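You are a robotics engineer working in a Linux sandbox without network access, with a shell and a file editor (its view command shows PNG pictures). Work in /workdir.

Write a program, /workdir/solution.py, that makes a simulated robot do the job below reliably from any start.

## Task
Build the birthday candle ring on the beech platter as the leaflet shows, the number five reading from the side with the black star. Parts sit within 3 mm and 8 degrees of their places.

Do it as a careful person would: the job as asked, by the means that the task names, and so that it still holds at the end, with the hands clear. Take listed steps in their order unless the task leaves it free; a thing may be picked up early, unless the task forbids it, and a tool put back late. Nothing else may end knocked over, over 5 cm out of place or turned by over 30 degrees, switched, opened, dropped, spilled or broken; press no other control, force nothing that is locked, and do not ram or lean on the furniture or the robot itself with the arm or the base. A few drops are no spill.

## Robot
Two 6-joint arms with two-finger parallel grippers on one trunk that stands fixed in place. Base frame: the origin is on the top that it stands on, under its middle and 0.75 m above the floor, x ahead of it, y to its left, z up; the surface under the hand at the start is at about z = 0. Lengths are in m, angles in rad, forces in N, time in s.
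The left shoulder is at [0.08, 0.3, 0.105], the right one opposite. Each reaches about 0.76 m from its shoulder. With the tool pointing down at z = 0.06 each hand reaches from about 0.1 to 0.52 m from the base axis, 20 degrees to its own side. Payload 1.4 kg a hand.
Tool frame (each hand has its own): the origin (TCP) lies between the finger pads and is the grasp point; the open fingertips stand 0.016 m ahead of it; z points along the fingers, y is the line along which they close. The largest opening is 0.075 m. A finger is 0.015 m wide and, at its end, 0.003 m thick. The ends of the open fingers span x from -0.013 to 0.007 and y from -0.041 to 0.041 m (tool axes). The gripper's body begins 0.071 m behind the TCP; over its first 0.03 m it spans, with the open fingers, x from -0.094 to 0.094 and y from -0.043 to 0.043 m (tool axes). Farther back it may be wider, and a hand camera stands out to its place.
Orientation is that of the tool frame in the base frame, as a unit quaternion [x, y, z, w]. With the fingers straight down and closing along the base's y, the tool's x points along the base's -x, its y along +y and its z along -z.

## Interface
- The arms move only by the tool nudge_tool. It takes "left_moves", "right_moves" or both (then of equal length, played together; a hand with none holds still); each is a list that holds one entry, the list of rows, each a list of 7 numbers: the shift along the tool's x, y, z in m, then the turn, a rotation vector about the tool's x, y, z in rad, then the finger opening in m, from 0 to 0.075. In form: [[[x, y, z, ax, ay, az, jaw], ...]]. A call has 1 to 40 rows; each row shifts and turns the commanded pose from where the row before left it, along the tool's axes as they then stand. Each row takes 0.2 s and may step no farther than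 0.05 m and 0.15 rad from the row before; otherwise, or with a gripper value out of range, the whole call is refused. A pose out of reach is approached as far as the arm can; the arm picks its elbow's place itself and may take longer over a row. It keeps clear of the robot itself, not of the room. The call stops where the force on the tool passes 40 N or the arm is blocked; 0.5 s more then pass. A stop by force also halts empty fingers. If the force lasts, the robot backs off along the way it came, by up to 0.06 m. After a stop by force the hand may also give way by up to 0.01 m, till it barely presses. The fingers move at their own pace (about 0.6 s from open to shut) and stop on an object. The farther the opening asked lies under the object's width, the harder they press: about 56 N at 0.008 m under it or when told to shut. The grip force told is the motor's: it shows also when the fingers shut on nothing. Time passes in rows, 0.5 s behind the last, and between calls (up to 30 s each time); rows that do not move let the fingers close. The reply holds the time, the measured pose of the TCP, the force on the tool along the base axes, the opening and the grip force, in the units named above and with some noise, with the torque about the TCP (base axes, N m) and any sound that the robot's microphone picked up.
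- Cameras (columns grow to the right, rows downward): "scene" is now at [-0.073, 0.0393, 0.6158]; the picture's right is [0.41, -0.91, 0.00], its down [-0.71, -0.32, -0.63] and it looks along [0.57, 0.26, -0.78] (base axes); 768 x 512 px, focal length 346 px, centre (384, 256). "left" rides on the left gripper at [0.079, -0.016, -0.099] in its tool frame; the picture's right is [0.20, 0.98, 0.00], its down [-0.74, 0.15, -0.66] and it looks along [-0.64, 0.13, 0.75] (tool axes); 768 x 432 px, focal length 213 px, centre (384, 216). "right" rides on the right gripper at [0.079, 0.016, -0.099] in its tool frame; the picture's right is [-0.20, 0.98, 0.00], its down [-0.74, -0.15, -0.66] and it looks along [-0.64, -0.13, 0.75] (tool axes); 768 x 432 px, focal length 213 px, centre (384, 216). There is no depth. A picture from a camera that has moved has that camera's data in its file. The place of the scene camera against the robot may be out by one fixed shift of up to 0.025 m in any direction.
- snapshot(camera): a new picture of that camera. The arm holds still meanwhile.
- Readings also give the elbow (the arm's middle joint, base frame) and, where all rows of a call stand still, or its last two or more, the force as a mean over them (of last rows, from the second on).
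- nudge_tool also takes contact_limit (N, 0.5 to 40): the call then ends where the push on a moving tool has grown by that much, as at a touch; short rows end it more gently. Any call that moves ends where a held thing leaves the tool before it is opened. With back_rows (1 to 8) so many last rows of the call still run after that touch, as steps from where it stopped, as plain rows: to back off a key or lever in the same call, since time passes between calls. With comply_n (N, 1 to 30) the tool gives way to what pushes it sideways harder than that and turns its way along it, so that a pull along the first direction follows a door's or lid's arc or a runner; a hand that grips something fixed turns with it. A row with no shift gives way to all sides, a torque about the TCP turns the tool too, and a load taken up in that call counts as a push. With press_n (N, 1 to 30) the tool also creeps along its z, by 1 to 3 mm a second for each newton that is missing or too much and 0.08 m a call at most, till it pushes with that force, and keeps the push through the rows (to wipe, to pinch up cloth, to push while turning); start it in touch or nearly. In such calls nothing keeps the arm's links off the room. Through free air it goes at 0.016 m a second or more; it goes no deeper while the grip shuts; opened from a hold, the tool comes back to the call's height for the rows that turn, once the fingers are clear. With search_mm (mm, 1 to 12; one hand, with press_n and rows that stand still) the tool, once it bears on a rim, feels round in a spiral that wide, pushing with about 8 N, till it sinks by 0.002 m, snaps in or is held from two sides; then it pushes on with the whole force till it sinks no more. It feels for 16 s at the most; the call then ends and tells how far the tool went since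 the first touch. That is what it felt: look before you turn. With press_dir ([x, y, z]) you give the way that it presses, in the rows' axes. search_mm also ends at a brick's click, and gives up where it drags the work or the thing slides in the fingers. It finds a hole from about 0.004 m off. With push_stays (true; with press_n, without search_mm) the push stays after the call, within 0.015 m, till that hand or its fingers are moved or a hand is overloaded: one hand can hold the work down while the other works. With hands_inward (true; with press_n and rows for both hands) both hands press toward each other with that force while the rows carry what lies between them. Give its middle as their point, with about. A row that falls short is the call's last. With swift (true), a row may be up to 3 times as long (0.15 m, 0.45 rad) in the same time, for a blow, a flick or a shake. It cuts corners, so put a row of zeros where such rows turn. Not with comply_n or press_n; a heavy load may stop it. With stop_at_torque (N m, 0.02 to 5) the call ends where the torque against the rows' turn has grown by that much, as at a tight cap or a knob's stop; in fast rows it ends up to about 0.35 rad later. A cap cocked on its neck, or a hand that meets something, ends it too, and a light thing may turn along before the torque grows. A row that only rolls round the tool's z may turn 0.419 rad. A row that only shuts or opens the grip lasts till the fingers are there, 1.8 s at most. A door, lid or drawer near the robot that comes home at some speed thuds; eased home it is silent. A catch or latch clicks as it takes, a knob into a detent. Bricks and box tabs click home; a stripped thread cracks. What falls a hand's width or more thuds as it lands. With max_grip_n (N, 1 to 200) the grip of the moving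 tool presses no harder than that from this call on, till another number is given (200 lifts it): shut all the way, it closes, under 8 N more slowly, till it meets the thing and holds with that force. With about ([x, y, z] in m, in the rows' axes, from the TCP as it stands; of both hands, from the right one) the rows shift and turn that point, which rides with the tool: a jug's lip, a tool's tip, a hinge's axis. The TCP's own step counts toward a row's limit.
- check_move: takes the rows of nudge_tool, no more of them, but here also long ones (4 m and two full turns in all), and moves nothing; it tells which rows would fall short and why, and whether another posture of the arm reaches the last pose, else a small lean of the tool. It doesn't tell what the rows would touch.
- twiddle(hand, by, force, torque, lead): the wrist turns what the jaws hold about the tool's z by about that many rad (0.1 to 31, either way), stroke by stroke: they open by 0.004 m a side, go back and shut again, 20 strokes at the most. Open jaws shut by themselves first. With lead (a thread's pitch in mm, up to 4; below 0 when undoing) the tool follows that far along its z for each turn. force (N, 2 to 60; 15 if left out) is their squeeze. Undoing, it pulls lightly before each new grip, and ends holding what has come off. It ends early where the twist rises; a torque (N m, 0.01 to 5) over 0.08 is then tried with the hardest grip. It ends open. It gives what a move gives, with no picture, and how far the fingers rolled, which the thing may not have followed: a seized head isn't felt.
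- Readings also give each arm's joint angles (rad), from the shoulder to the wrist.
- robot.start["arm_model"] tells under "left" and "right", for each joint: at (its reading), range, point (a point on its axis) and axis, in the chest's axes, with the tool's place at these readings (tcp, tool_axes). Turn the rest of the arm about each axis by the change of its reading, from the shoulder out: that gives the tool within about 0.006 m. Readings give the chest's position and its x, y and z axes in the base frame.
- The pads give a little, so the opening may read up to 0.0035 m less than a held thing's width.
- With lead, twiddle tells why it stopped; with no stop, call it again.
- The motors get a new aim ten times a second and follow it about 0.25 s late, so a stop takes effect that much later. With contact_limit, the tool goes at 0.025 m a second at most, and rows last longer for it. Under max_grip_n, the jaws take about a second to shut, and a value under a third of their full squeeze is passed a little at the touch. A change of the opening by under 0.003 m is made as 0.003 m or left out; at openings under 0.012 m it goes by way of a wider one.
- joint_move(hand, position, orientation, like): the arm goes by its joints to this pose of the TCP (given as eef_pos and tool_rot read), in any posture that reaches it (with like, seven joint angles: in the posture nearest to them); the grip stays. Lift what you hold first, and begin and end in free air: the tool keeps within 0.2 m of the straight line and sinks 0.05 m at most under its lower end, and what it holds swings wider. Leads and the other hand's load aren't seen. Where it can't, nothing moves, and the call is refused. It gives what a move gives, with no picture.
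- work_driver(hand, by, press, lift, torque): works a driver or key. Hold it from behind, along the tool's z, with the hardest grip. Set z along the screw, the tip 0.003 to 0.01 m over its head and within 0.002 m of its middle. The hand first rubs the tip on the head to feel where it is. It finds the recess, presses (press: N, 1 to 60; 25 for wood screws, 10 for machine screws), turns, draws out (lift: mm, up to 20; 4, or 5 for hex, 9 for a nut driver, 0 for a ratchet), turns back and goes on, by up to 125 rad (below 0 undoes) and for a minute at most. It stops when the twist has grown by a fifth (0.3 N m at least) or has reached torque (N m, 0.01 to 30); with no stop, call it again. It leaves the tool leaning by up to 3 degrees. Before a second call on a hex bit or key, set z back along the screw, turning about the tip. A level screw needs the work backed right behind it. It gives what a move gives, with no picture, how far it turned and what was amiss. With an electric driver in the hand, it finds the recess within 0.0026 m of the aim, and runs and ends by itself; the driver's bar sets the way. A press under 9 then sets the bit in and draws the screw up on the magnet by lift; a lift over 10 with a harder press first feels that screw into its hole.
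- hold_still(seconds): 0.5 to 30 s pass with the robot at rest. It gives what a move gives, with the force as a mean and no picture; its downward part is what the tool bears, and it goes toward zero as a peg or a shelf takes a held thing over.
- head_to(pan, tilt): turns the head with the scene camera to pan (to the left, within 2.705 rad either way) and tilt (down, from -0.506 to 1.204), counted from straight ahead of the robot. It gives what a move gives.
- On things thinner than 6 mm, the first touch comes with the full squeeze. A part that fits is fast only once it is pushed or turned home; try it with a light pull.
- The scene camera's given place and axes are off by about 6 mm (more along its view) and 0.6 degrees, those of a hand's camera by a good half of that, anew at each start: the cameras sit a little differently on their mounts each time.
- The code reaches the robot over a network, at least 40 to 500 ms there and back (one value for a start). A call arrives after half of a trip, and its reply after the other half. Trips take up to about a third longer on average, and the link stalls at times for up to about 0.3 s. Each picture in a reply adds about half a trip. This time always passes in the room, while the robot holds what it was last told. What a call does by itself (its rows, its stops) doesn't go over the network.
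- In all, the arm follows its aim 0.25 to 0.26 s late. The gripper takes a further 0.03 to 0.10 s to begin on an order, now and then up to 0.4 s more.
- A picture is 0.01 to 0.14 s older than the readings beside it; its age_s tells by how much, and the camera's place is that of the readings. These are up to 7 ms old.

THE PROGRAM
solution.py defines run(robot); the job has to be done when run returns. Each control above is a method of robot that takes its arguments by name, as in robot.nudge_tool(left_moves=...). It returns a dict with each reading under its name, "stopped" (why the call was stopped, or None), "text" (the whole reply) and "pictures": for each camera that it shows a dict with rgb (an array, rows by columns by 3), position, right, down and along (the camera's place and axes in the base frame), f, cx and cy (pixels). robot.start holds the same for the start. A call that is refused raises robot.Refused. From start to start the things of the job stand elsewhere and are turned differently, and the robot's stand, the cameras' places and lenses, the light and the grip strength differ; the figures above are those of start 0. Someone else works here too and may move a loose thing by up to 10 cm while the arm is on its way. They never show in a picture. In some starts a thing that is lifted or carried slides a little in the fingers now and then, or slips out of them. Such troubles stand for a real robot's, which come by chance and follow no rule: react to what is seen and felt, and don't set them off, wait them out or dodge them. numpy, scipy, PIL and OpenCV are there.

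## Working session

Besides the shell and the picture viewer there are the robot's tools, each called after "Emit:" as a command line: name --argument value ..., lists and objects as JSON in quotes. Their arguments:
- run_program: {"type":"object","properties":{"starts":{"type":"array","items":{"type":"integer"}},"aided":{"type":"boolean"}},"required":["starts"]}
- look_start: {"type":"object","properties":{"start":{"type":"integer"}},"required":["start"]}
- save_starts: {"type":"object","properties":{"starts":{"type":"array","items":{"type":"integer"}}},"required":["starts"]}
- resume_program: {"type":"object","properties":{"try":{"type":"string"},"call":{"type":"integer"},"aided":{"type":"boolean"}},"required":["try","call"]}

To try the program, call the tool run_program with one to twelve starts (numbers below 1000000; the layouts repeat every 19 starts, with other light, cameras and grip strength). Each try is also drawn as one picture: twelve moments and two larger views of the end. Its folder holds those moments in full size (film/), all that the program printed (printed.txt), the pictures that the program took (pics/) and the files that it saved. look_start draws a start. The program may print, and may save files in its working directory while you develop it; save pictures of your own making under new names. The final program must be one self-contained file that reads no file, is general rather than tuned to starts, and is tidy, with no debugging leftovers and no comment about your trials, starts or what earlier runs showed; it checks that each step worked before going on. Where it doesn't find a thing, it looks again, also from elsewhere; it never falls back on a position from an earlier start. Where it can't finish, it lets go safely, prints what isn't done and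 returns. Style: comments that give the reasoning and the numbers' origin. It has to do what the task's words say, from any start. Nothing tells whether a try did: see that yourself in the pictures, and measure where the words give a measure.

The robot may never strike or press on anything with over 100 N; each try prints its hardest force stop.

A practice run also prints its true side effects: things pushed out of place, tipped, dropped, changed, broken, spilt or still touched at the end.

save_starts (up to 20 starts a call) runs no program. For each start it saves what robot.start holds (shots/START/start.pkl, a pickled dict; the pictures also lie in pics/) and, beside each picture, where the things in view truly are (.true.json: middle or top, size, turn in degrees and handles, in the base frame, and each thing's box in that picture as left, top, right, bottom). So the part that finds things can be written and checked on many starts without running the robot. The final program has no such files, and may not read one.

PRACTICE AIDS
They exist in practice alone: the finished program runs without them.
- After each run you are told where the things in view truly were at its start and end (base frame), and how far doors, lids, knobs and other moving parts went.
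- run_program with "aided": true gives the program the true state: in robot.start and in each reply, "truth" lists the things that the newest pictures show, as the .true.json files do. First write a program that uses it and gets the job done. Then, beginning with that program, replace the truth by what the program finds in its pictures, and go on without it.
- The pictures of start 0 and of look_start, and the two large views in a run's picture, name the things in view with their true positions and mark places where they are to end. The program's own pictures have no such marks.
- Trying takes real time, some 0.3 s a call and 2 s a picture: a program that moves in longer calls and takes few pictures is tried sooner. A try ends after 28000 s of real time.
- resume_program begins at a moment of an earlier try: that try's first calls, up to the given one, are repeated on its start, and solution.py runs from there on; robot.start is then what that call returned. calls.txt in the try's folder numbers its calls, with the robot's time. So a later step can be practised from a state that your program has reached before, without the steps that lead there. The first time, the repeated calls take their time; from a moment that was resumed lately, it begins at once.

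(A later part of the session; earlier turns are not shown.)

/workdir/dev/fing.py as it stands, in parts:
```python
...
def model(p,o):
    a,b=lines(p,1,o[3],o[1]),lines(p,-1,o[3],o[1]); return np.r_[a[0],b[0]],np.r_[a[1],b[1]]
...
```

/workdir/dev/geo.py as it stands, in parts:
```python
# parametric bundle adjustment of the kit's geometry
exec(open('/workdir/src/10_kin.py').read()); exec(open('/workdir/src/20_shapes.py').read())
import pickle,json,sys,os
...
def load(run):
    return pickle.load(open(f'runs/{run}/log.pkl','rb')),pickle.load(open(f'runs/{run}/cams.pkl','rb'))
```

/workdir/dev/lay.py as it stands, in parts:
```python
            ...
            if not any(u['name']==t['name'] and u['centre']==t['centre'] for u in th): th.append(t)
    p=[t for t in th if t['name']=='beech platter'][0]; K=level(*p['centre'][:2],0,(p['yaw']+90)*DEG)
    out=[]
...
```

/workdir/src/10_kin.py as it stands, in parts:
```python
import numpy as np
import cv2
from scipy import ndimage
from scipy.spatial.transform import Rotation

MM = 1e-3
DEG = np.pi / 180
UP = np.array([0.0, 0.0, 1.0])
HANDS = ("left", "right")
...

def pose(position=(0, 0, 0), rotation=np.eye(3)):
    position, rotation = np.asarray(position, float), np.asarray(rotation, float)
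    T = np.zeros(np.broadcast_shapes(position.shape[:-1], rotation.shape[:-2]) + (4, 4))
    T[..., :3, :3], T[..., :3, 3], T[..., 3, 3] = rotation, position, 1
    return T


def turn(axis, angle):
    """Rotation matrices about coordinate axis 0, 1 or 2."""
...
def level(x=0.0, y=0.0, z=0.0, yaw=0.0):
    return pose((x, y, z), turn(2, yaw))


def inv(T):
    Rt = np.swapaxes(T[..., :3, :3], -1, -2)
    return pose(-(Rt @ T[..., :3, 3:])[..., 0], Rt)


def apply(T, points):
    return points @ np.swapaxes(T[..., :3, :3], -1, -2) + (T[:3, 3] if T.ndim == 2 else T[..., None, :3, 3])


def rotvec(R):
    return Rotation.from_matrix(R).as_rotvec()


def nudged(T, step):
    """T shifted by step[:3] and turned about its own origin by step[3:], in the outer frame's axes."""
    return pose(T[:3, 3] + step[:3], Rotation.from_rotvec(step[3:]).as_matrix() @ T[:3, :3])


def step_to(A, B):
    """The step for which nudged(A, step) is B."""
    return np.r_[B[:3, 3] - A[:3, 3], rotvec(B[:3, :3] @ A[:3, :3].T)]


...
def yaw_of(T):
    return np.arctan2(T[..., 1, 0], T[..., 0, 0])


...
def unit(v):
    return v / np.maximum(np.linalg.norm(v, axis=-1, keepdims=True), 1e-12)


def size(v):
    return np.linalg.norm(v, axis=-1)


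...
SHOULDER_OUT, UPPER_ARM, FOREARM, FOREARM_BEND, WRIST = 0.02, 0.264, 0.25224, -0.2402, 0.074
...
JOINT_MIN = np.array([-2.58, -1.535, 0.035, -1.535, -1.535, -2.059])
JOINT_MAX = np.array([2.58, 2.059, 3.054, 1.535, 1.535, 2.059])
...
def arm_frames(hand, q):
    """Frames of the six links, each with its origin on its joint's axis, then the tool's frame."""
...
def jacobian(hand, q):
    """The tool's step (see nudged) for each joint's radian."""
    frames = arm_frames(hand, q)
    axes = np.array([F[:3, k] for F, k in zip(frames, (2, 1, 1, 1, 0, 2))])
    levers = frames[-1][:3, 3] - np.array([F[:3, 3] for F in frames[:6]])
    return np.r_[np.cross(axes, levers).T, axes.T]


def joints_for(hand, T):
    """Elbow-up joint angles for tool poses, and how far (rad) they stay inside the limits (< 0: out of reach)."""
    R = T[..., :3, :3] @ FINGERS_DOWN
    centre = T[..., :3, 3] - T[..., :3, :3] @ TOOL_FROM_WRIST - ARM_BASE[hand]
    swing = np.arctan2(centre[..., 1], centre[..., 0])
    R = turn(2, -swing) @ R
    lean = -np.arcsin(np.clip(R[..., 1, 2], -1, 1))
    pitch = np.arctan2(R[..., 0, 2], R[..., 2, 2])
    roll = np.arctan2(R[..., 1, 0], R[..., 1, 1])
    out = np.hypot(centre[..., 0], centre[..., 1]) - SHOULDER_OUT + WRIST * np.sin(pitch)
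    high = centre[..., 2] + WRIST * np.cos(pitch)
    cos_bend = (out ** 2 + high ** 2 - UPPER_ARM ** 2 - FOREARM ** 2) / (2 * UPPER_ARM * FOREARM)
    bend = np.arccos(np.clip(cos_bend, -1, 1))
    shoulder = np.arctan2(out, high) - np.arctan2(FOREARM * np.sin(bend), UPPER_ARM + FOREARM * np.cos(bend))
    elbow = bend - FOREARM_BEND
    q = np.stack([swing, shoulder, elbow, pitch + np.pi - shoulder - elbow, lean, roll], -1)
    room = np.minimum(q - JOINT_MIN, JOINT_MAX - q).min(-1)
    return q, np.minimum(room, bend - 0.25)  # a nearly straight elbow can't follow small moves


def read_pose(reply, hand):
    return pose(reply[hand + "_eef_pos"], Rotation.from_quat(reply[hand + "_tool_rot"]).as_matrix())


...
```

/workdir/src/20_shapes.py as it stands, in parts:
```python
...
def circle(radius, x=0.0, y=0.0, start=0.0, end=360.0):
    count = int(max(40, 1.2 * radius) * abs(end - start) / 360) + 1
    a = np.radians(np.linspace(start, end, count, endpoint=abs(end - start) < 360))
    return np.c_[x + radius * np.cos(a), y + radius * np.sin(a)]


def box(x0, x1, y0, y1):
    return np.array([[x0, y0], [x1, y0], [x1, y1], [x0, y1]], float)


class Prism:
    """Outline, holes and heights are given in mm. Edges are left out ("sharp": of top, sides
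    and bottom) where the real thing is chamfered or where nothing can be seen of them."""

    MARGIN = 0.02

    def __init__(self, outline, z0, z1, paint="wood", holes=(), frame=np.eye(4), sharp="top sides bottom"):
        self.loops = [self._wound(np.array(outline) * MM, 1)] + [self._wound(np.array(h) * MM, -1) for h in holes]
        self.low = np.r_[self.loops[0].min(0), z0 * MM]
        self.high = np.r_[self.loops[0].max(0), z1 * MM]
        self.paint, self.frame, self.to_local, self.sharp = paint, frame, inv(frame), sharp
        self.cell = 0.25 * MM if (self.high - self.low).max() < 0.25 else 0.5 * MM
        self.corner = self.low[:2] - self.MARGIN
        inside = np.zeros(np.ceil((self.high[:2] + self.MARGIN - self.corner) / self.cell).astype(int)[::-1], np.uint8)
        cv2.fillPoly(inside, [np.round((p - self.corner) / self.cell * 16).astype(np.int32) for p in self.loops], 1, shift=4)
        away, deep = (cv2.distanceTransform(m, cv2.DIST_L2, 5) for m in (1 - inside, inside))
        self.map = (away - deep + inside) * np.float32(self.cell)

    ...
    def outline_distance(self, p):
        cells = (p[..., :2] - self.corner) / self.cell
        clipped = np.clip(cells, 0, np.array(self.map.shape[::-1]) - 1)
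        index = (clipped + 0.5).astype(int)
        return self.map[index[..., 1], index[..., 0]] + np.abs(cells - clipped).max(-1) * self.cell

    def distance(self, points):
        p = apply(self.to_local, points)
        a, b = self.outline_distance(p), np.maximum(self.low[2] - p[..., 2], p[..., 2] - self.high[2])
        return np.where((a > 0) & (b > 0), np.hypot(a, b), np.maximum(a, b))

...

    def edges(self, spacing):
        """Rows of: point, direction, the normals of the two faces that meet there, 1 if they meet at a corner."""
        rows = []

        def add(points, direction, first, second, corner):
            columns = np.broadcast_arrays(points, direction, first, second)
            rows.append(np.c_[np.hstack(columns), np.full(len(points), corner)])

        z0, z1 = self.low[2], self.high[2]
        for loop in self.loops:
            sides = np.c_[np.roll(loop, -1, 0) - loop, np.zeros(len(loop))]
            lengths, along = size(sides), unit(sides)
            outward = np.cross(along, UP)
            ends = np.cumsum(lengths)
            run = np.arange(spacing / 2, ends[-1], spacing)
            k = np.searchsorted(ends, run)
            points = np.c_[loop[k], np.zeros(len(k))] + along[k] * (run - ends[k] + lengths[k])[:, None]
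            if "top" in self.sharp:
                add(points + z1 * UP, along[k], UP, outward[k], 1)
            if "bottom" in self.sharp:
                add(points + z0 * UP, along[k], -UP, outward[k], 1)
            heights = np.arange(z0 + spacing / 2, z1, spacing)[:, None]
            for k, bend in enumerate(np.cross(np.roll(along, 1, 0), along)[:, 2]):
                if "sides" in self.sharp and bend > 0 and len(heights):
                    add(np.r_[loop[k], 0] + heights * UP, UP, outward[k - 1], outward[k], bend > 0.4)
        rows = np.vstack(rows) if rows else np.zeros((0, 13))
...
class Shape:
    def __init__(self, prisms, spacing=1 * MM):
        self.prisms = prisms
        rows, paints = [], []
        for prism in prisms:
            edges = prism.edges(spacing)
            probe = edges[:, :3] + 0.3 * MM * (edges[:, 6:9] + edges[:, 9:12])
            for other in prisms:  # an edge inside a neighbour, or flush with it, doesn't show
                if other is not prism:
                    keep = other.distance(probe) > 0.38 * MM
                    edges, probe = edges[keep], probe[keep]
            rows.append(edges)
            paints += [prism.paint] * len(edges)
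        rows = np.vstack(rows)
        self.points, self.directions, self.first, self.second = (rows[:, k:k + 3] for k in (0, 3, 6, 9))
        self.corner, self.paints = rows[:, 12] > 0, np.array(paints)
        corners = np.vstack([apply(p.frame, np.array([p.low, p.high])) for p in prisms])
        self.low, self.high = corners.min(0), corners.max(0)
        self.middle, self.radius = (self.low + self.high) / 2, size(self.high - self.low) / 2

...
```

View /workdir/v/b.png

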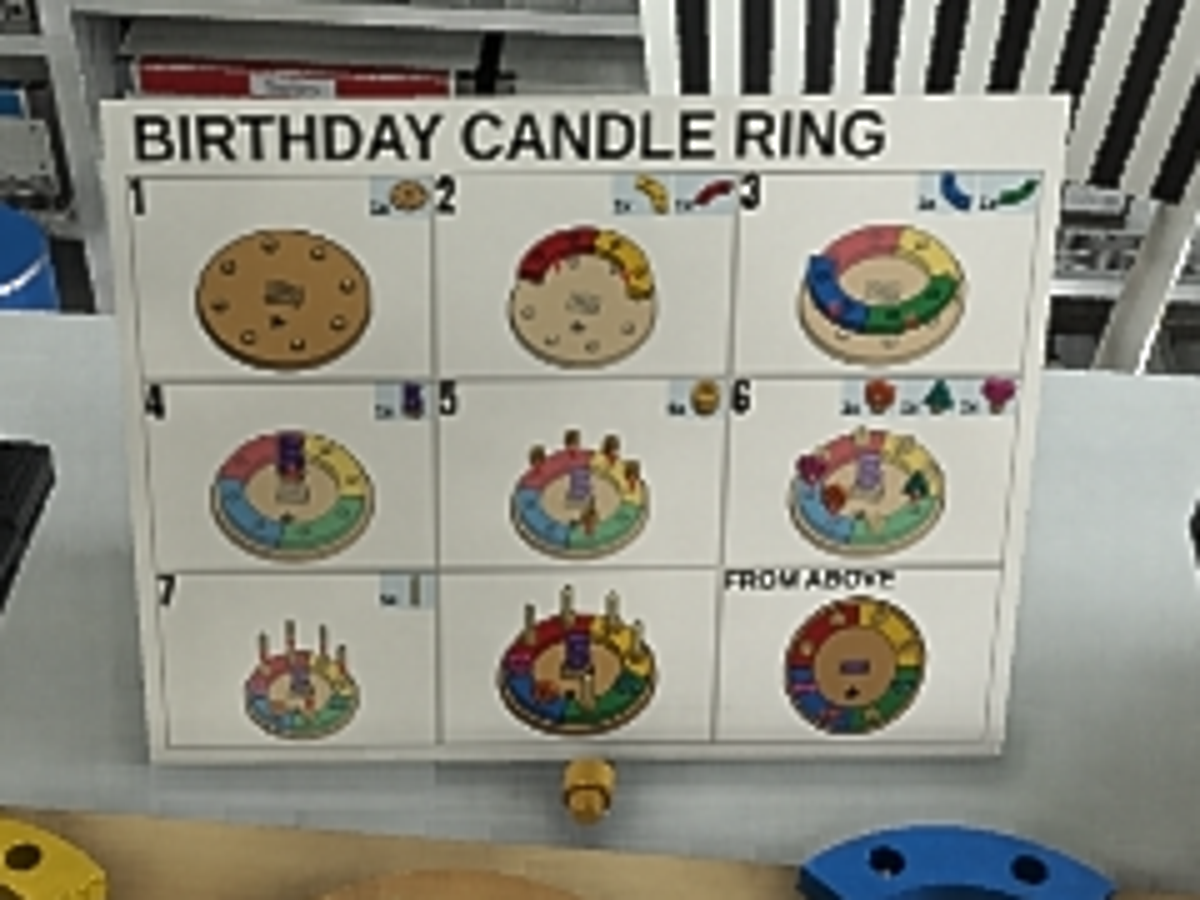

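```bash
cd /workdir; python3 - <<'E'
import re
s=open('src/10_kin.py').read()
s=s.replace("""import numpy as np
import cv2
from scipy import ndimage
from scipy.spatial.transform import Rotation
""","""import cv2
import numpy as np
from scipy.spatial import ConvexHull
from scipy.spatial.transform import Rotation
""")
# jacobian is not needed by the program
s=re.sub(r'def jacobian.*?\n\n\n','',s,flags=re.S)
s=s.replace('''def rotvec(R):
    return Rotation.from_matrix(R).as_rotvec()
''','''def rotvec(R):
    return Rotation.from_matrix(R).as_rotvec()


def tilt_of(T):
    """The angle between a pose's z axis and the vertical."""
    return np.arccos(np.clip(T[..., 2, 2], -1, 1))
''')
open('src/10_kin.py','w').write(s)
s=open('src/20_shapes.py').read()
s=s.replace('''    def edges(self, spacing):''','''    def skin(self, spacing):
        """Points all over the surface."""
        rims = [along_loop(loop, spacing)[0] for loop in self.loops] + [self.loops[0][::len(self.loops[0]) // 16 + 1]]
        grid = np.mgrid[self.low[0]:self.high[0]:spacing, self.low[1]:self.high[1]:spacing].reshape(2, -1).T
        heights = np.linspace(self.low[2], self.high[2], int((self.high[2] - self.low[2]) / spacing) + 2)
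        layers = [(np.vstack(rims), heights), (grid[self.outline_distance(grid) < 0], heights[[0, -1]])]
        return apply(self.frame, np.vstack([np.c_[flat, np.full(len(flat), z)] for flat, zs in layers for z in zs]))

    def edges(self, spacing):''')
s=s.replace('''            sides = np.c_[np.roll(loop, -1, 0) - loop, np.zeros(len(loop))]
            lengths, along = size(sides), unit(sides)
            outward = np.cross(along, UP)
            ends = np.cumsum(lengths)
            run = np.arange(spacing / 2, ends[-1], spacing)
            k = np.searchsorted(ends, run)
            points = np.c_[loop[k], np.zeros(len(k))] + along[k] * (run - ends[k] + lengths[k])[:, None]
''','''            along = unit(np.c_[np.roll(loop, -1, 0) - loop, np.zeros(len(loop))])
            outward = np.cross(along, UP)
            flat, k = along_loop(loop, spacing)
            points = np.c_[flat, np.zeros(len(k))]
''')
s=s.replace('''class Prism:''','''def along_loop(loop, spacing):
    """Evenly spaced points round a closed outline, and the number of the side that each lies on."""
    sides = np.roll(loop, -1, 0) - loop
    ends = np.cumsum(size(sides))
    run = np.arange(spacing / 2, ends[-1], spacing)
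    k = np.searchsorted(ends, run)
    return loop[k] + sides[k] + unit(sides[k]) * (run - ends[k])[:, None], k


class Prism:''')
s=s.replace('''        rows, paints = [], []
''','''        rows = []
''').replace('''            paints += [prism.paint] * len(edges)
''','').replace('''        self.corner, self.paints = rows[:, 12] > 0, np.array(paints)
''','''        self.corner = rows[:, 12] > 0
''')
s=s.replace('''        corners = np.vstack([apply(p.frame, np.array([p.low, p.high])) for p in prisms])
        self.low, self.high = corners.min(0), corners.max(0)
''','''        self.low, self.high = np.min([p.box[0] for p in prisms], 0), np.max([p.box[1] for p in prisms], 0)
''')
s=s.replace('''        self.cell = 0.25''','''        self.box = np.sort(apply(frame, np.array([self.low, self.high])), 0)
        self.cell = 0.25''')
s=s.replace('''    def distance(self, points):
        return np.min([prism.distance(points) for prism in self.prisms], axis=0)
''','''    def distance(self, points, far=1.0):
        """Distances from the surface (negative inside); those over `far` are not worked out."""
        distances = np.full(len(points), far)
        for prism in self.prisms:
            near = ((points > prism.box[0] - far) & (points < prism.box[1] + far)).all(1)
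            distances[near] = np.minimum(distances[near], prism.distance(points[near]))
        return distances
''')
s+='''

class Hull:
    """A convex solid through the given corners (mm)."""

    def __init__(self, corners):
        self.planes = np.unique(ConvexHull(np.array(corners) * MM).equations.round(6), axis=0)

    def blocks(self, eye, points, margin):
        outside = self.planes[:, :3] @ eye + self.planes[:, 3] - margin
        rates = (points - eye) @ self.planes[:, :3].T
        crossing = -outside / np.where(np.abs(rates) < 1e-9, 1e-9, rates)
        enter, leave = np.where(rates < 0, crossing, 0).max(1), np.where(rates >= 0, crossing, 1).min(1)
        return enter < np.minimum(leave, 1)


class Body:
    """A shape that stands somewhere."""

    def __init__(self, shape, T):
        self.shape, self.pose = shape, T

    @property
    def middle(self):
        return apply(self.pose, self.shape.middle)

    def distance(self, points, far=1.0):
        return self.shape.distance(apply(inv(self.pose), points), far)

    def blocks(self, eye, points):
        to_local = inv(self.pose)
        return self.shape.blocks(apply(to_local, eye), apply(to_local, points))
'''
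open('src/20_shapes.py','w').write(s)
E
cat > src/30_models.py <<'E'


# ======================================================================================
# The kit and its parts. Sizes (mm) were measured by fitting these models to hand-camera
# pictures from many sides. The program works in the kit's frame: origin on the table
# under the platter's middle, x away from the black star, y to the left, z up.
# ======================================================================================

BOARD_TOP, PLATTER_TOP, SLOT_TOP, PEG_TOP, QUARTER_THICK = 11.0, 27.5, 41.0, 33.9, 17.7
RING_RADIUS = 83.1      # pegs below and holes above share this circle, 45 degrees apart
QUARTER_OUT = 76.0      # a quarter's own origin lies this far from its arc's centre, under its centroid
STEM = 10.5             # cups and figures stand on round stems of this length


def on_ring(degrees, radius=RING_RADIUS):
    return radius * np.cos(degrees * DEG), radius * np.sin(degrees * DEG)


def slot_frame(x, y, z0, z1):
    return Prism(box(-11.5, 11.5, -21.5, 21.5) + (x, y), z0, z1, holes=[box(-5.1, 5.1, -15.2, 15.2) + (x, y)],
                 sharp="top sides")


def rack(outline, top, holes, radius):
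    return Prism(outline, BOARD_TOP, top, holes=[circle(radius, *hole) for hole in holes], sharp="top sides")


STAR = np.array([on_ring(36 * k, 5.2 if k % 2 else 12.5) for k in range(10)]) + (-41.3, 0)
KIT = Body(Shape([
    Prism(box(-159.8, 139.3, -339.6, 339.6), 0, BOARD_TOP),
    Prism(circle(110), BOARD_TOP, PLATTER_TOP, sharp="top"),
    Prism(STAR, PLATTER_TOP - 0.2, PLATTER_TOP + 0.2, sharp="top"),
    slot_frame(0, 0, PLATTER_TOP, SLOT_TOP),
    slot_frame(-132, -95, BOARD_TOP, 24),
    rack(box(-124.8, -95.3, 85.1, 334.7), 21.3, [(-110, 102 + 54 * k) for k in range(5)], 8.1),
    rack(box(-78.8, -53.4, -331, -125.4), 26.8, [(-66, -140 - 44 * k) for k in range(5)], 7.2),
    rack(box(-146.8, -117.4, -332.6, -153.5), 21, [(-132, -170 - 73 * k) for k in range(3)], 8.1),
    *[Prism(circle(7.9, *on_ring(22.5 + 45 * k)), PLATTER_TOP, PEG_TOP, sharp="top") for k in range(8)],
], spacing=1.5 * MM), np.eye(4))

# Flat figures are drawn as seen from the front (the star's side): u to the right, v up.
UPRIGHT = pose(rotation=[[0, 0, -1], [-1, 0, 0], [0, 1, 0]])
ACROSS_FACES, ACROSS_SIDES = turn(2, 90 * DEG), np.eye(3)   # frames whose y is the fingers' closing line
ON_BACK, ON_FRONT, ON_HEAD = turn(1, 90 * DEG), turn(1, -90 * DEG), turn(1, 180 * DEG)


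def mirrored(half):
    half = np.array(half, float)
    return np.r_[half, (half * (-1, 1))[half[:, 0] > 0][::-1]]


def flat(outline, thickness, paint="wood"):
    return Prism(outline, -thickness / 2, thickness / 2, paint, frame=UPRIGHT)


class Kind:
    """One kind of part. Its own z points up when it is in place, with the origin in its foot.
    rests: how it can stand or lie on a flat top, the upright way first.
    grips: where the pads may take it: (point in mm, frame whose y they close along, width in mm, cost).
    turns: in how many steps of a full turn about z it looks the same (24 stands for round)."""

    def __init__(self, name, paint, prisms, rests, grips, turns):
        self.name, self.paint, self.shape, self.grips, self.turns = name, paint, Shape(prisms), grips, turns
        self.spins = pose(rotation=turn(2, np.arange(turns) * 2 * np.pi / turns))
        self.skin = np.vstack([prism.skin(3 * MM) for prism in prisms])
        self.painted = np.vstack([prism.skin(2 * MM) for prism in prisms if prism.paint == paint])
        self.rests = [pose((0, 0, -(self.skin @ R[2]).min()), R) @ pose(-self.shape.middle * (1, 1, 0)) for R in rests]


def quarter(paint):
    arcs = np.r_[circle(100, -QUARTER_OUT, 0, -44.4, 44.4), circle(66.1, -QUARTER_OUT, 0, 44.4, -44.4)]
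    holes = [circle(7.9, *np.subtract(on_ring(a), (QUARTER_OUT, 0))) for a in (-22.5, 22.5)]
    grips = [((*np.subtract(on_ring(a, 83), (QUARTER_OUT, 0)), 10), turn(2, (90 + a) * DEG), 34, abs(a) / 20)
             for a in (0, -12, 12)]
    return Kind(paint + " quarter", paint, [Prism(arcs, 0, QUARTER_THICK, paint, holes)], [np.eye(3)], grips, 1)


def figure(name, paint, outline, thickness, widest):
    prisms = [flat(outline, thickness, paint), Prism(circle(11), STEM, 14), Prism(circle(7.1), 0, STEM)]
    grips = [((0, 0, 27), ACROSS_FACES, thickness, 0), ((0, 0, 36), ACROSS_FACES, thickness, 0.3),
             ((0, 0, widest[0]), ACROSS_SIDES, widest[1], 3)]
    return Kind(name, paint, prisms, [np.eye(3), turn(1, 97 * DEG)], grips, 2)   # lying, the collar props it up


PETALS = np.array([(13.1 + 6.6 * abs(np.cos(3 * a))) * np.array([np.sin(a), np.cos(a)]) + (0, 30.5)
                   for a in np.arange(-160, 161, 5) * DEG])
DIGIT = np.r_[[(-14.6, 44.5), (-14.6, 77.9), (15.8, 77.9), (15.8, 68.4), (-5.4, 68.4)],
              circle(18.8, -0.9, 37.2, 103, -154), circle(9.1, -0.9, 37.2, -154, 125)]

RED, YELLOW, BLUE, GREEN = (quarter(paint) for paint in ("red", "yellow", "blue", "green"))
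HEART = figure("heart", "pink", mirrored([(2, 14), (11.2, 23.8), (17, 29.5), (19.5, 34.8), (20.1, 37.5), (18.7, 42.1),
                                          (14.9, 45.7), (11.1, 46.9), (6.8, 46.7), (3.2, 44.4), (0, 39.8)]), 12, (37, 40))
TREE = figure("tree", "teal", mirrored([(18.5, 14.7), (6.7, 27.5), (13.5, 27.5), (3.9, 39.5), (8.5, 39.5), (0, 52.2)]),
              11.7, (16, 37))
FLOWER = figure("flower", "orange", np.r_[PETALS, [(5, 14), (-5, 14)]], 11.5, (40, 35))
FIVE = Kind("five", "purple",
            [flat(DIGIT, 11.7, "purple"), flat(box(-19, 19, 13.7, 19.9), 13.7), flat(box(-14.5, 14.5, 0, 13.7), 9)],
            [np.eye(3), ON_BACK, ON_FRONT],
            [((0, 0, 48), ACROSS_FACES, 11.7, 0), ((0, 0, 54), ACROSS_FACES, 11.7, 0.3),
             ((0, -0.6, 73), ACROSS_SIDES, 30.4, 3), ((0, 0, 18), ACROSS_SIDES, 38, 3.5)], 1)
CUP = Kind("cup", "brass", [Prism(circle(12), STEM, 26.2, "brass", [circle(6.5)]), Prism(circle(7.1), 0, STEM, "brass")],
           [np.eye(3), ON_BACK, ON_HEAD], [((0, 0, 19.5), ACROSS_SIDES, 24, 0)], 24)
CANDLE = Kind("candle", "wax", [Prism(circle(6.1), 0, 65.5, "wax", sharp="sides bottom"),
                                Prism(circle(4.5), 65.5, 68, "wax", sharp=""), Prism(circle(2), 68, 72, "wax", sharp="")],
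              [np.eye(3), ON_BACK], [((0, 0, 38), ACROSS_SIDES, 12, 0), ((0, 0, 54), ACROSS_SIDES, 12, 0.4)], 24)


class Part(Body):
    def __init__(self, kind, T):
        super().__init__(kind.shape, T)
        self.kind, self.place = kind, None   # place: the place on the platter that it has been put in


# ======================================================================================
# The hand and the arm as solids, measured from the cameras' pictures of each other.
# ======================================================================================

OPEN = 0.075
MOUNT = {"left": pose(np.array([79.06, -16.47, -100.0]) * MM, Rotation.from_rotvec([-0.5997, -0.4871, 1.3038]).as_matrix()),
         "right": pose(np.array([79.12, 16.33, -98.6]) * MM, Rotation.from_rotvec([-0.5142, -0.6323, 1.6894]).as_matrix())}

# A finger is a wedge with a flat front. Sections across it (tool axes, mm): z, x of its back, thickness.
FINGER_FRONT = 6.7
FINGER = np.array([(15.9, -4.7, 2.55), (0, -18.5, 5.3), (-11, -28.5, 7.3), (-38, -53.3, 18.6), (-45, -70, 24),
                   (-52, -90, 28), (-72, -97, 28)])
FINGER_HULLS = [Hull([(x, w, z) for z, back, thick in FINGER[k:k + 2] for x in (FINGER_FRONT, back) for w in (0, thick)])
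                for k in range(len(FINGER) - 1)]
PALM_HULL = Hull([(x, y, z) for x in (-97, 13) for y in (-47, 47) for z in (-57, -190)])


def finger_balls():
    """Rows of x, y, z, radius on the finger at +y, less than a candle's width apart. The radius is the
    room that the finger needs: 2 mm at the tip, more higher up, where a lean of the hand tells more."""
    balls = []
    for z in (15.9, 11, 5, -2, -10, -19, -28, -38, -46, -54, -66):
        back, thick = (np.interp(-z, -FINGER[:, 0], FINGER[:, k]) for k in (1, 2))
        balls += [(x, w, z, 2 + 0.06 * (15.9 - z)) for w in np.linspace(0, thick, 2 + (thick > 15))
                  for x in np.linspace(back, FINGER_FRONT, int((FINGER_FRONT - back) / (9 - z / 5)) + 2)]
    return np.array(balls) * MM


FINGER_BALLS = finger_balls()
PALM_BALLS = np.array([(x, y, -80, 28) for x in (-77, -44, -11) for y in (-26, 0, 26)]          # rails
                      + [(-44, 0, z, 38) for z in (-115, -145, -175)]                           # motors
                      + [(x, 0, -114, 18) for x in (10, 35, 60)]) * MM                          # camera stalk
# Links: number of the frame (see arm_frames), the ends of a row of balls in it and their radius (mm).
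LINKS = [(0, (0, 0, -85), (0, 0, -45), 38), (1, (0, 0, 0), (0, 0, 30), 44), (1, (0, 0, 70), (0, 0, 220), 32),
         (2, (0, 0, 0), (-45, 0, 15), 48), (2, (-45, 0, 60), (-5, 0, 215), 32), (3, (0, 0, 0), (0, 0, -20), 42),
         (3, (-45, 0, -74), (0, 0, -74), 38)]
LINK_BALLS = [(frame, np.c_[np.linspace(a, b, int(size(np.subtract(b, a)) / 35) + 2), np.full(int(size(np.subtract(b, a)) / 35) + 2, r)] * MM)
              for frame, a, b, r in LINKS]


def hand_balls(hand, jaw):
    """Rows of x, y, z, radius in the tool's frame."""
    finger = FINGER_BALLS + (0, jaw / 2, 0, 0)
    camera = np.r_[MOUNT[hand][:3, 3] + (0.01, 0, -0.011), 0.025]
    return np.vstack([finger, finger * (1, -1, 1, 1), PALM_BALLS, camera])


def moved_balls(T, balls):
    centres = apply(T, balls[:, :3])
    return np.concatenate([centres, np.broadcast_to(balls[:, 3:], centres.shape[:-1] + (1,))], -1)
E
cat > src/40_vision.py <<'E'


# ======================================================================================
# Pictures. Poses are measured by sliding a model's edges onto the picture's edges. That
# is good to a fraction of a pixel, and a pixel is 0.6 mm at the fingertips.
# ======================================================================================

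def camera_of(picture):
    u, _, v = np.linalg.svd(np.array([picture["right"], picture["down"], picture["along"]]).T)
    return pose(picture["position"], u @ v)


class View:
    """A picture, its camera's pose and what the robot hides in it: the arms' balls and, for a
    hand's camera, that hand (mount: the camera in the tool's frame, gap: between its fingers)."""

    def __init__(self, picture, camera, balls=np.zeros((0, 4)), mount=None, gap=OPEN):
        self.rgb, self.f, self.centre = picture["rgb"], picture["f"], np.array([picture["cx"], picture["cy"]]) - 0.5
        self.camera, self.balls, self.mount, self.gap = camera, balls, mount, gap
        smooth = cv2.GaussianBlur(self.rgb.astype(np.float32), (0, 0), 0.6)
        grey = smooth.mean(2, keepdims=True)
        self.image = grey + np.float32(1.8) * (smooth - grey)   # colour counts for more than shading

    @property
    def eye(self):
        return self.camera[:3, 3]

    def project(self, points):
        local = (points - self.eye) @ self.camera[:3, :3]
        return self.centre + self.f * local[..., :2] / np.maximum(local[..., 2:], 1e-4)

    def rays(self, pixels):
        flat = (pixels - self.centre) / self.f
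        return np.concatenate([flat, np.ones_like(flat[..., :1])], -1) @ self.camera[:3, :3].T

    def inside(self, pixels):
        return ((pixels > 3) & (pixels < np.array(self.rgb.shape[1::-1]) - 4)).all(-1)

    def shows(self, points, bodies=()):
        """Which points are in the picture, and hidden neither by the robot nor by one of the bodies."""
        shown = self.inside(self.project(points))
        ways, centres = points[shown] - self.eye, self.balls[:, :3] - self.eye
        along = np.clip(unit(ways) @ centres.T, 0, size(ways)[:, None])
        nearest = (centres ** 2).sum(1) - 2 * along * (unit(ways) @ centres.T) + along ** 2
        shown[shown] = (nearest > self.balls[:, 3] ** 2).all(1)
        if self.mount is not None:
            eye, local = self.mount[:3, 3], apply(self.mount @ inv(self.camera), points[shown])
            hidden = PALM_HULL.blocks(eye, local, 0)
            for side in (1, -1):
                flip, out = np.array([1, side, 1]), np.array([0, self.gap / 2, 0])
                for hull in FINGER_HULLS:
                    hidden |= hull.blocks(eye * flip - out, local * flip - out, 1.2 * MM)
            shown[shown] = ~hidden
        for body in bodies:
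            if shown.any():
                shown[shown] = ~body.blocks(self.eye, points[shown])
        return shown

    def edges_of(self, body, others, spacing=2):
        """Points, `spacing` pixels apart, and directions of the body's edges that can be seen."""
        shape = body.shape
        towards = apply(inv(body.pose), self.eye) - shape.points
        first, second = (towards * shape.first).sum(1) > 0, (towards * shape.second).sum(1) > 0
        k = np.flatnonzero((first != second) | (first & second & shape.corner))
        points = apply(body.pose, shape.points[k])
        cells = (np.clip(self.project(points), -9, 999) // spacing).astype(int)
        _, single = np.unique(cells @ (1, 1024), return_index=True)
        single = single[self.shows(points[single], [body, *(b for b in others if b is not body)])]
        return points[single], shape.directions[k[single]] @ body.pose[:3, :3].T

    def sample(self, image, pixels):
        columns, rows = np.moveaxis(pixels.astype(np.float32), -1, 0)
        return cv2.remap(image, columns, rows, cv2.INTER_LINEAR, borderMode=cv2.BORDER_REPLICATE)

    def match(self, points, directions, reach):
        """For each model edge: how many pixels aside the picture's likeliest edge lies (within about
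        `reach`), how clear it is (0 to 1), and the pixels that the model's edge moves for each metre."""
        pixels = self.project(points)
        along = unit(self.project(points + 1e-4 * directions) - pixels)
        across = along[:, ::-1] * (1, -1)
        steps = np.arange(-np.ceil(2 * reach) - 1, np.ceil(2 * reach) + 1.1, 0.5)
        lines = pixels[:, None] + steps[:, None] * across[:, None]
        profile = sum(self.sample(self.image, lines + k * along[:, None]) for k in (-1, 0, 1)) / 3
        slope = size(profile[:, 2:] - profile[:, :-2])
        peaks = (slope[:, 1:-1] >= slope[:, :-2]) & (slope[:, 1:-1] > slope[:, 2:])
        merit = peaks * np.sqrt(slope[:, 1:-1]) * np.exp(-0.5 * (steps[2:-2] / reach) ** 2)
        row, k = np.arange(len(points)), merit.argmax(1) + 1
        before, top, after = slope[row, k - 1], slope[row, k], slope[row, k + 1]
        offsets = steps[k + 1] + np.clip(0.25 * (before - after) / np.minimum(before - 2 * top + after, -1e-6), -0.3, 0.3)
        # Grain and noise give slopes of up to 4 % of the brightness a pixel, clear edges 19 % and more.
        clear = np.clip((top / (profile[row, k + 1].mean(1) + 25) - 0.04) / 0.15, 0, 1) * peaks.any(1)
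        local = (points - self.eye) @ self.camera[:3, :3]
        rates = np.c_[across, -(across * local[:, :2]).sum(1) / local[:, 2]] * self.f / local[:, 2:]
        return offsets, clear, rates @ self.camera[:3, :3].T


class Fit:
    """Moves a rigid set of edges from `start` until they lie on the pictures' edges.
    sights: (view, points, directions), as the edges stand at `start`.
    guess, trust: the pose expected and its inverse covariance (for steps as in `nudged`).
    reaches: the search widths in pixels, one for each round.
    Gives pose, support (the share of the edges that found a clear match), count and information."""

    def __init__(self, sights, start, guess, trust, reaches):
        sights = [sight for sight in sights if len(sight[1])]
        self.pose, self.support, self.information = start, 0.0, np.zeros((6, 6))
        self.count = sum(len(points) for _, points, _ in sights)
        for reach in reaches if sights else ():
            moved, rows = self.pose @ inv(start), []
            for view, points, directions in sights:
                points = apply(moved, points)
                offsets, clear, rates = view.match(points, directions @ moved[:3, :3].T, reach)
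                rows.append(np.c_[rates, np.cross(points - self.pose[:3, 3], rates), offsets, clear])
            rows = np.vstack(rows)
            J, offsets, clear = rows[:, :6], rows[:, 6], rows[:, 7]
            pull, weights = trust @ step_to(self.pose, guess), clear
            for _ in range(5):   # matches that disagree with the rest lose their weight
                self.information = (J.T * weights) @ J * (2 / reach) ** 2
                step = np.linalg.solve(self.information + trust, J.T @ (weights * offsets) * (2 / reach) ** 2 + pull)
                misses = offsets - J @ step
                weights = clear / (1 + (misses / (0.4 * reach)) ** 2) ** 2
            self.pose = nudged(self.pose, step)
            self.support = np.mean(clear * np.exp(-0.5 * (misses / 0.6) ** 2))


def trust_of(shift, turning):
    """Inverse covariance from standard deviations: mm along and degrees about the three axes."""
    return np.diag(np.r_[np.broadcast_to(shift, 3) * MM, np.broadcast_to(turning, 3) * DEG] ** -2.0)


COARSE, FINE = (10, 8, 6, 4, 3), (2.5, 2, 1.5, 1.5)


def locate_camera(view, bodies, covariance, good_enough, tries):
    """Corrects the view's camera by the bodies' edges; covariance is that of its present pose.
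    Starts afresh from other likely poses until the support is good enough. Returns the best Fit."""
    guess, trust, rng = view.camera, np.linalg.inv(covariance), np.random.default_rng(0)

    def fitted(camera, reaches, edges):
        # Fit moves the edges, so the camera's prior and result are turned round.
        view.camera = camera
        fit = Fit([(view, *edges)], camera, camera @ inv(guess) @ camera, trust, reaches)
        fit.pose = camera @ inv(fit.pose) @ camera
        return fit

    def edges_seen(camera, spacing):
        view.camera = camera
        return [np.vstack(column) for column in zip(*(view.edges_of(body, bodies, spacing) for body in bodies))]

    best, sparse = None, edges_seen(guess, 6)
    for k in range(tries):
        start = nudged(guess, rng.multivariate_normal(np.zeros(6), covariance * (1 + k / 8))) if k else guess
        fit = fitted(start, COARSE + FINE[1:3] if k else COARSE[2:] + FINE[1:3], sparse)
        best = fit if best is None or fit.support > best.support else best
        if best.support > good_enough:
            break
    best = fitted(best.pose, FINE, edges_seen(best.pose, 3))
    view.camera = best.pose
    return best


def finger_edges(mount, gap):
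    """Points and directions, in the tool's frame, of the fingers' outlines as their camera sees them."""
    points, directions = [], []
    for side in (1, -1):
        lines = [[(FINGER_FRONT, thick, z) for z, _, thick in FINGER[[0, 2, 3]]]]
        if gap / 2 - side * mount[1, 3] > 0.006:   # the camera looks onto this finger's pad
            lines.append([(FINGER_FRONT, 0, 15.9), (-4.7, 0, 15.9), (-18.5, 0, 0), (-36.8, 1.35, -20), (-53.3, 2.5, -38)])
        for line in lines:
            line = (np.array(line) * MM + (0, gap / 2, 0)) * (1, side, 1)
            for a, b in zip(line, line[1:]):
                points.append(a + np.linspace(0.12, 0.88, 8)[:, None] * (b - a))
                directions.append(np.tile(unit(b - a), (8, 1)))
    return np.vstack(points), np.vstack(directions)
E
cat > src/50_calibration.py <<'E'


# ======================================================================================
# Calibration. The motors' readings are off by a fixed angle in each joint and by a sag
# that grows with the joint's load, and each camera sits a little off on its mount. Every
# picture of the kit shows where the camera truly is, and a Kalman filter learns the rest.
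# ======================================================================================

LINK_MASSES = [(1, 1.4, (0, 0, 0.13)), (2, 1.0, (0, 0, 0.13)), (3, 0.45, (0, 0, -0.05)), (4, 0.4, (0, 0, 0)),
               (5, 0.7, (0, 0, -0.07))]   # frame, kg, centre: rough, as the filter scales the sag anyway


def joint_loads(hand, q):
    """The torque (N m) of gravity about each joint."""
    frames, loads = arm_frames(hand, q), np.zeros(np.shape(q))
    for link, mass, centre in LINK_MASSES:
        point = frames[link][..., :3, :3] @ centre + frames[link][..., :3, 3]
        for joint in range(1, min(link, 4) + 1):
            lever, axis = point - frames[joint][..., :3, 3], frames[joint][..., :3, 0 if joint == 4 else 1]
            loads[..., joint] += 9.81 * mass * (lever[..., 0] * axis[..., 1] - lever[..., 1] * axis[..., 0])
    return loads


class Calibration:
    """State: the base's x, y, z and yaw in the kit's frame; then for each hand six joint offsets,
    six sags (rad for each N m) and the step of the camera from its nominal mount."""

    def __init__(self, base):
        sag = np.array([0, 0.04, 0.15, 0.6, 1.0, 0]) * DEG
        self.state = np.r_[base[:2, 3], 0, yaw_of(base), np.tile(np.r_[np.zeros(6), sag, np.zeros(6)], 2)]
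        # Standard deviations after the data sheet: wrists off by some degrees, cameras by some mm.
        arm = np.r_[np.array([1, 1, 1, 3, 3, 3]) * DEG, 0.6 * sag + 1e-6, [2.5 * MM] * 3, [0.3 * DEG] * 3]
        self.covariance = np.diag(np.r_[12 * MM, 12 * MM, 2 * MM, 1 * DEG, arm, arm] ** 2)

    def _of(self, hand):
        return self.state[4 + 18 * HANDS.index(hand):][:18].reshape(3, 6)

    def base(self):
        return level(*self.state[:4])

    def mount(self, hand):
        return nudged(MOUNT[hand], self._of(hand)[2])

    def joint_errors(self, hand, q):
        offsets, sags, _ = self._of(hand)
        return offsets + sags * joint_loads(hand, q)

    def frames(self, hand, q):
        """Where links and tool truly are, in the kit's frame, when the joints read q."""
        return [self.base() @ frame for frame in arm_frames(hand, q + self.joint_errors(hand, q))]

    def joints(self, hand, T):
        """The readings at which the tool truly is at T, and the room that they leave (see joints_for)."""
        true, _ = joints_for(hand, inv(self.base()) @ T)
        q = true - self.joint_errors(hand, true - self._of(hand)[0])
        return q, np.minimum(joint_room(q), joints_for(hand, inv(self.base()) @ T)[1] + 0.1)

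    def camera(self, hand, q):
        return self.frames(hand, q)[-1] @ self.mount(hand)

    def expect(self, model):
        """A pose that follows from the state, and its steps for each unit of the state."""
        now, state, columns = model(), self.state, []
        for change in np.eye(len(state)) * 1e-5:
            self.state = state + change
            columns.append(step_to(now, model()) / 1e-5)
        self.state = state
        return now, np.array(columns).T

    def learn(self, expected, rates, measured, noise):
        gain = self.covariance @ rates.T @ np.linalg.inv(rates @ self.covariance @ rates.T + noise)
        self.state = self.state + gain @ step_to(expected, measured)
        self.covariance = self.covariance - gain @ rates @ self.covariance
E
python3 - <<'E'
s=open('/workdir/src/10_kin.py').read()
s=s.replace('''def joints_for(hand, T):
    """Elbow-up joint angles for tool poses, and how far (rad) they stay inside the limits (< 0: out of reach)."""''','''def joint_room(q):
    """How far (rad) joint angles stay inside their limits; < 0: out of reach. A nearly straight elbow
    can't follow small moves, so it has to stay bent by 0.25 rad."""
    return np.minimum(np.minimum(q - JOINT_MIN, JOINT_MAX - q).min(-1), q[..., 2] + FOREARM_BEND - 0.25)


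def joints_for(hand, T):
    """Elbow-up joint angles for tool poses; with a straight elbow where they are too far away."""''')
s=s.replace('''    q = np.stack([swing, shoulder, elbow, pitch + np.pi - shoulder - elbow, lean, roll], -1)
    room = np.minimum(q - JOINT_MIN, JOINT_MAX - q).min(-1)
    return q, np.minimum(room, bend - 0.25)  # a nearly straight elbow can't follow small moves
''','''    return np.stack([swing, shoulder, elbow, pitch + np.pi - shoulder - elbow, lean, roll], -1)
''')
open('/workdir/src/10_kin.py','w').write(s)
s=open('/workdir/src/50_calibration.py').read()
s=s.replace('''        """The readings at which the tool truly is at T, and the room that they leave (see joints_for)."""
        true, _ = joints_for(hand, inv(self.base()) @ T)
        q = true - self.joint_errors(hand, true - self._of(hand)[0])
        return q, np.minimum(joint_room(q), joints_for(hand, inv(self.base()) @ T)[1] + 0.1)
''','''        """The readings at which the tool truly is at T."""
        true = joints_for(hand, inv(self.base()) @ T)
        return true - self.joint_errors(hand, true - self._of(hand)[0])
''')
open('/workdir/src/50_calibration.py','w').write(s)
E
cat > dev/lib.py <<'E'
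# loads the program's parts for offline work
import glob,pickle,json,sys,os,time
for _f in sorted(glob.glob('/workdir/src/[1-8]*.py')): exec(compile(open(_f).read(),_f,'exec'))
np.set_printoptions(precision=2,suppress=True,linewidth=170)
def draw(view,bodies,k=2,others=None,col=(0,255,255),im=None):
    if im is None: im=cv2.resize(view.rgb,None,fx=k,fy=k,interpolation=cv2.INTER_CUBIC)
    for b in bodies:
        W,_=view.edges_of(b,others or bodies)
        for x,y in (view.project(W)+.5)*k-.5: cv2.circle(im,(int(x*16),int(y*16)),9,col,-1,cv2.LINE_AA,4)
    return im
def save(name,ims,nc=2):
    h=max(i.shape[0] for i in ims); w=max(i.shape[1] for i in ims); M=np.zeros((h*((len(ims)+nc-1)//nc),w*nc,3),'u1')
    for n,i in enumerate(ims): M[n//nc*h:n//nc*h+i.shape[0],n%nc*w:n%nc*w+i.shape[1]]=i
    cv2.imwrite('/workdir/v/'+name+'.png',M[...,::-1])
def truth_K(things):
    p=[t for t in things if t['name']=='beech platter'][0]; return level(*p['centre'][:2],0,(p['yaw']+90)*DEG)
E
cat > dev/t1.py <<'E'
import time; t=time.time()
exec(open('/workdir/dev/lib.py').read()); print('import',time.time()-t,len(FINGER_BALLS),len(KIT.shape.points),[len(k.skin) for k in (RED,FIVE,CUP,CANDLE,HEART)])
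D=pickle.load(open('runs/006_start7/log.pkl','rb')); K=truth_K(D['start']['truth']); cal=Calibration(inv(K)@level(.008,-.01,0,.01)); ims=[]
floor=np.linalg.inv(trust_of(.6,.2))
for i,l in enumerate(D['log']):
    h=l['cam']; t=time.time()
    fr={g:cal.frames(g,joints_for(g,read_pose(l,g))) for g in HANDS}
    balls=np.vstack([moved_balls(fr[g][f],b) for g in HANDS for f,b in LINK_BALLS if g!=h or f<3]+[moved_balls(fr[g][-1],hand_balls(g,l[g+'_finger_gap'])) for g in HANDS if g!=h])
    if h=='scene':
        v=View(l['pic'],cal.base()@camera_of(l['pic']),balls); fit=locate_camera(v,[KIT],np.linalg.inv(trust_of(12,.7)),.5,10); print(i,h,fit.support,fit.count,step_to(cal.base()@camera_of(l['pic']),v.camera)*1e3)
    else:
        q=joints_for(h,camera_of(l['pic'])@inv(MOUNT[h])); T,H=cal.expect(lambda:cal.camera(h,q)); v=View(l['pic'],T,balls,cal.mount(h),l[h+'_finger_gap'])
        fit=locate_camera(v,[KIT],H@cal.covariance@H.T+floor*4,.5,25); e=step_to(T,fit.pose)
        if fit.support>.45 and fit.count>150: cal.learn(T,H,fit.pose,floor+4*np.linalg.inv(fit.information))
        print(i,h,round(fit.support,2),fit.count,e[:3]*1e3,e[3:]/DEG,round(time.time()-t,2))
    if i in (30,31,36,37,39,40):
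        im=draw(v,[KIT],1)
        if h!='scene':
            P=v.eye+unit(v.rays(np.mgrid[0:768:6,0:432:6].reshape(2,-1).T*1.))*2
        else: P=v.eye+unit(v.rays(np.mgrid[0:768:6,0:512:6].reshape(2,-1).T*1.))*2
        for x,y in v.project(P[~v.shows(P)]): cv2.circle(im,(int(x+.5),int(y+.5)),1,(255,0,0),-1)
        ims.append(im)
save('a',ims); print(cal.state[:4],cal._of('right')/[[DEG],[DEG],[MM]])
E
python3 dev/t1.py
```

```text
import 0.591721773147583 129 5256 [1957, 1205, 612, 753, 864]
0 left 0.65 361 [5.41 7.73 0.06] [-0.09  1.72 -3.28] 0.08
1 right 0.63 225 [-5.96 11.18  6.99] [-1.44  0.45  1.2 ] 0.06
2 right 0.64 224 [-3.04  1.49  1.28] [-0.33 -0.52 -0.14] 0.05
3 right 0.61 224 [-1.88  0.78  0.46] [-0.19 -0.35 -0.1 ] 0.05
4 right 0.62 225 [-1.29  0.94  0.83] [-0.21 -0.19 -0.11] 0.05
5 right 0.62 225 [-0.93  0.33  0.08] [-0.08 -0.2  -0.04] 0.05
6 right 0.79 1066 [-13.47   7.    -4.84] [ 1.61 -2.98  0.19] 0.08
7 right 0.64 926 [ 0.19  0.61 -1.44] [-0.02 -0.78  0.11] 0.07
8 right 0.69 813 [-2.46  0.61 -2.95] [-0.19 -0.33  0.27] 0.07
9 right 0.57 1330 [-0.38  0.02  0.62] [ 0.17 -0.2   0.29] 0.09
10 right 0.63 1256 [-1.32  0.44 -1.82] [ 0.19 -0.17  0.03] 0.09
11 right 0.59 1277 [-0.74  0.06  0.41] [ 0.27 -0.03  0.01] 0.09
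12 right 0.52 1434 [-0.65  0.87 -2.68] [-0.54 -0.12  0.1 ] 0.09
13 right 0.49 1386 [-0.53  0.7  -0.22] [-0.12 -0.07  0.32] 0.83
14 right 0.48 1117 [ 0.64 -0.34  0.9 ] [ 0.23 -0.22  0.32] 0.7
15 right 0.55 1039 [ 0.83 -1.49  0.19] [ 0.45 -0.33  0.15] 0.08
16 right 0.52 1451 [ 0.35  0.96 -1.5 ] [-0.63 -0.27  0.16] 0.4
17 right 0.48 1505 [-0.03  0.77  0.52] [-0.24 -0.13  0.33] 0.97
18 right 0.49 1491 [ 0.58 -0.94  0.73] [ 0.52 -0.3   0.45] 0.85
19 right 0.49 1393 [ 0.35 -0.06 -0.47] [-0.54  0.08 -0.03] 0.83
20 right 0.46 1503 [ 0.86 -0.12 -1.59] [-0.65  0.23 -0.1 ] 0.93
21 right 0.48 1146 [-0.31 -0.26 -0.69] [ 0.1  -0.02  0.17] 0.76
22 right 0.48 1338 [ 0.4  -1.58 -0.35] [ 0.47 -0.03  0.18] 0.96
23 right 0.52 1020 [-3.13  0.95 -2.62] [-0.64 -0.68 -0.22] 0.09
24 right 0.58 853 [-0.83  1.46 -0.51] [-0.28 -1.    0.09] 0.08
25 right 0.64 888 [-0.57  0.87 -1.21] [-0.57 -0.75 -0.09] 0.08
26 right 0.71 1200 [-1.49  0.75 -1.09] [-0.09 -0.79 -0.23] 0.1
27 right 0.7 1071 [-0.82  0.74 -2.25] [-0.19 -0.71 -0.25] 0.09
28 right 0.78 646 [-0.69  1.25  1.29] [-0.26 -0.5   0.13] 0.07
29 left 0.78 1099 [-1.8  -2.09  2.06] [ 1.29 -0.49  0.28] 0.09
30 right 0.78 647 [-0.6   1.13  0.9 ] [-0.26 -0.44  0.14] 0.07
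31 scene 0.715483509629051 939 [  2.16 -18.7   13.47   2.07 -11.26   9.96]
32 left 0.77 512 [0.45 5.26 1.42] [0.64 0.15 0.28] 0.07
33 right 0.78 668 [-0.56  0.95  0.8 ] [-0.24 -0.41  0.13] 0.07
34 scene 0.7117535086721624 931 [  1.12 -19.57  13.71   2.04 -10.22  15.3 ]
35 left 0.85 605 [-0.83  1.12  0.32] [-0.06  0.43  0.03] 0.08
36 right 0.78 643 [-0.78  0.9   0.91] [-0.23 -0.36  0.1 ] 0.07
37 scene 0.7181128864984598 920 [  0.88 -19.55  13.48   2.   -10.68  15.43]
38 left 0.72 1023 [0.25 0.67 0.74] [ 0.17 -0.08  0.26] 0.09
39 right 0.78 649 [-0.63  0.87  0.89] [-0.23 -0.33  0.1 ] 0.07
40 scene 0.7106486139148209 914 [  1.03 -19.27  13.51   1.53 -10.1   16.02]
41 left 0.66 691 [ 0.21 -0.6  -1.17] [ 0.88 -0.3  -0.17] 0.08
42 right 0.78 647 [-0.61  0.83  0.73] [-0.22 -0.32  0.1 ] 0.07
43 scene 0.7227904702497326 944 [  0.63 -19.77  13.17   2.36 -10.87  16.3 ]
44 left 0.78 1176 [-0.53 -0.57  0.8 ] [ 0.03 -0.11 -0.09] 0.1
45 right 0.79 641 [-0.58  0.72  0.68] [-0.21 -0.31  0.1 ] 0.07
46 left 0.78 560 [0.05 0.33 0.09] [0.21 0.14 0.31] 0.1
47 right 0.78 638 [-0.51  0.57  0.63] [-0.21 -0.29  0.09] 0.08
[-0.3  -0.04  0.   -0.03] [[ 1.92 -0.28  0.28 -2.44 -1.88  1.45]
 [ 0.    0.02  0.11  0.17  0.73  0.  ]
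 [ 1.47  4.14 -2.3  -3.9  -2.09 -1.91]]
```

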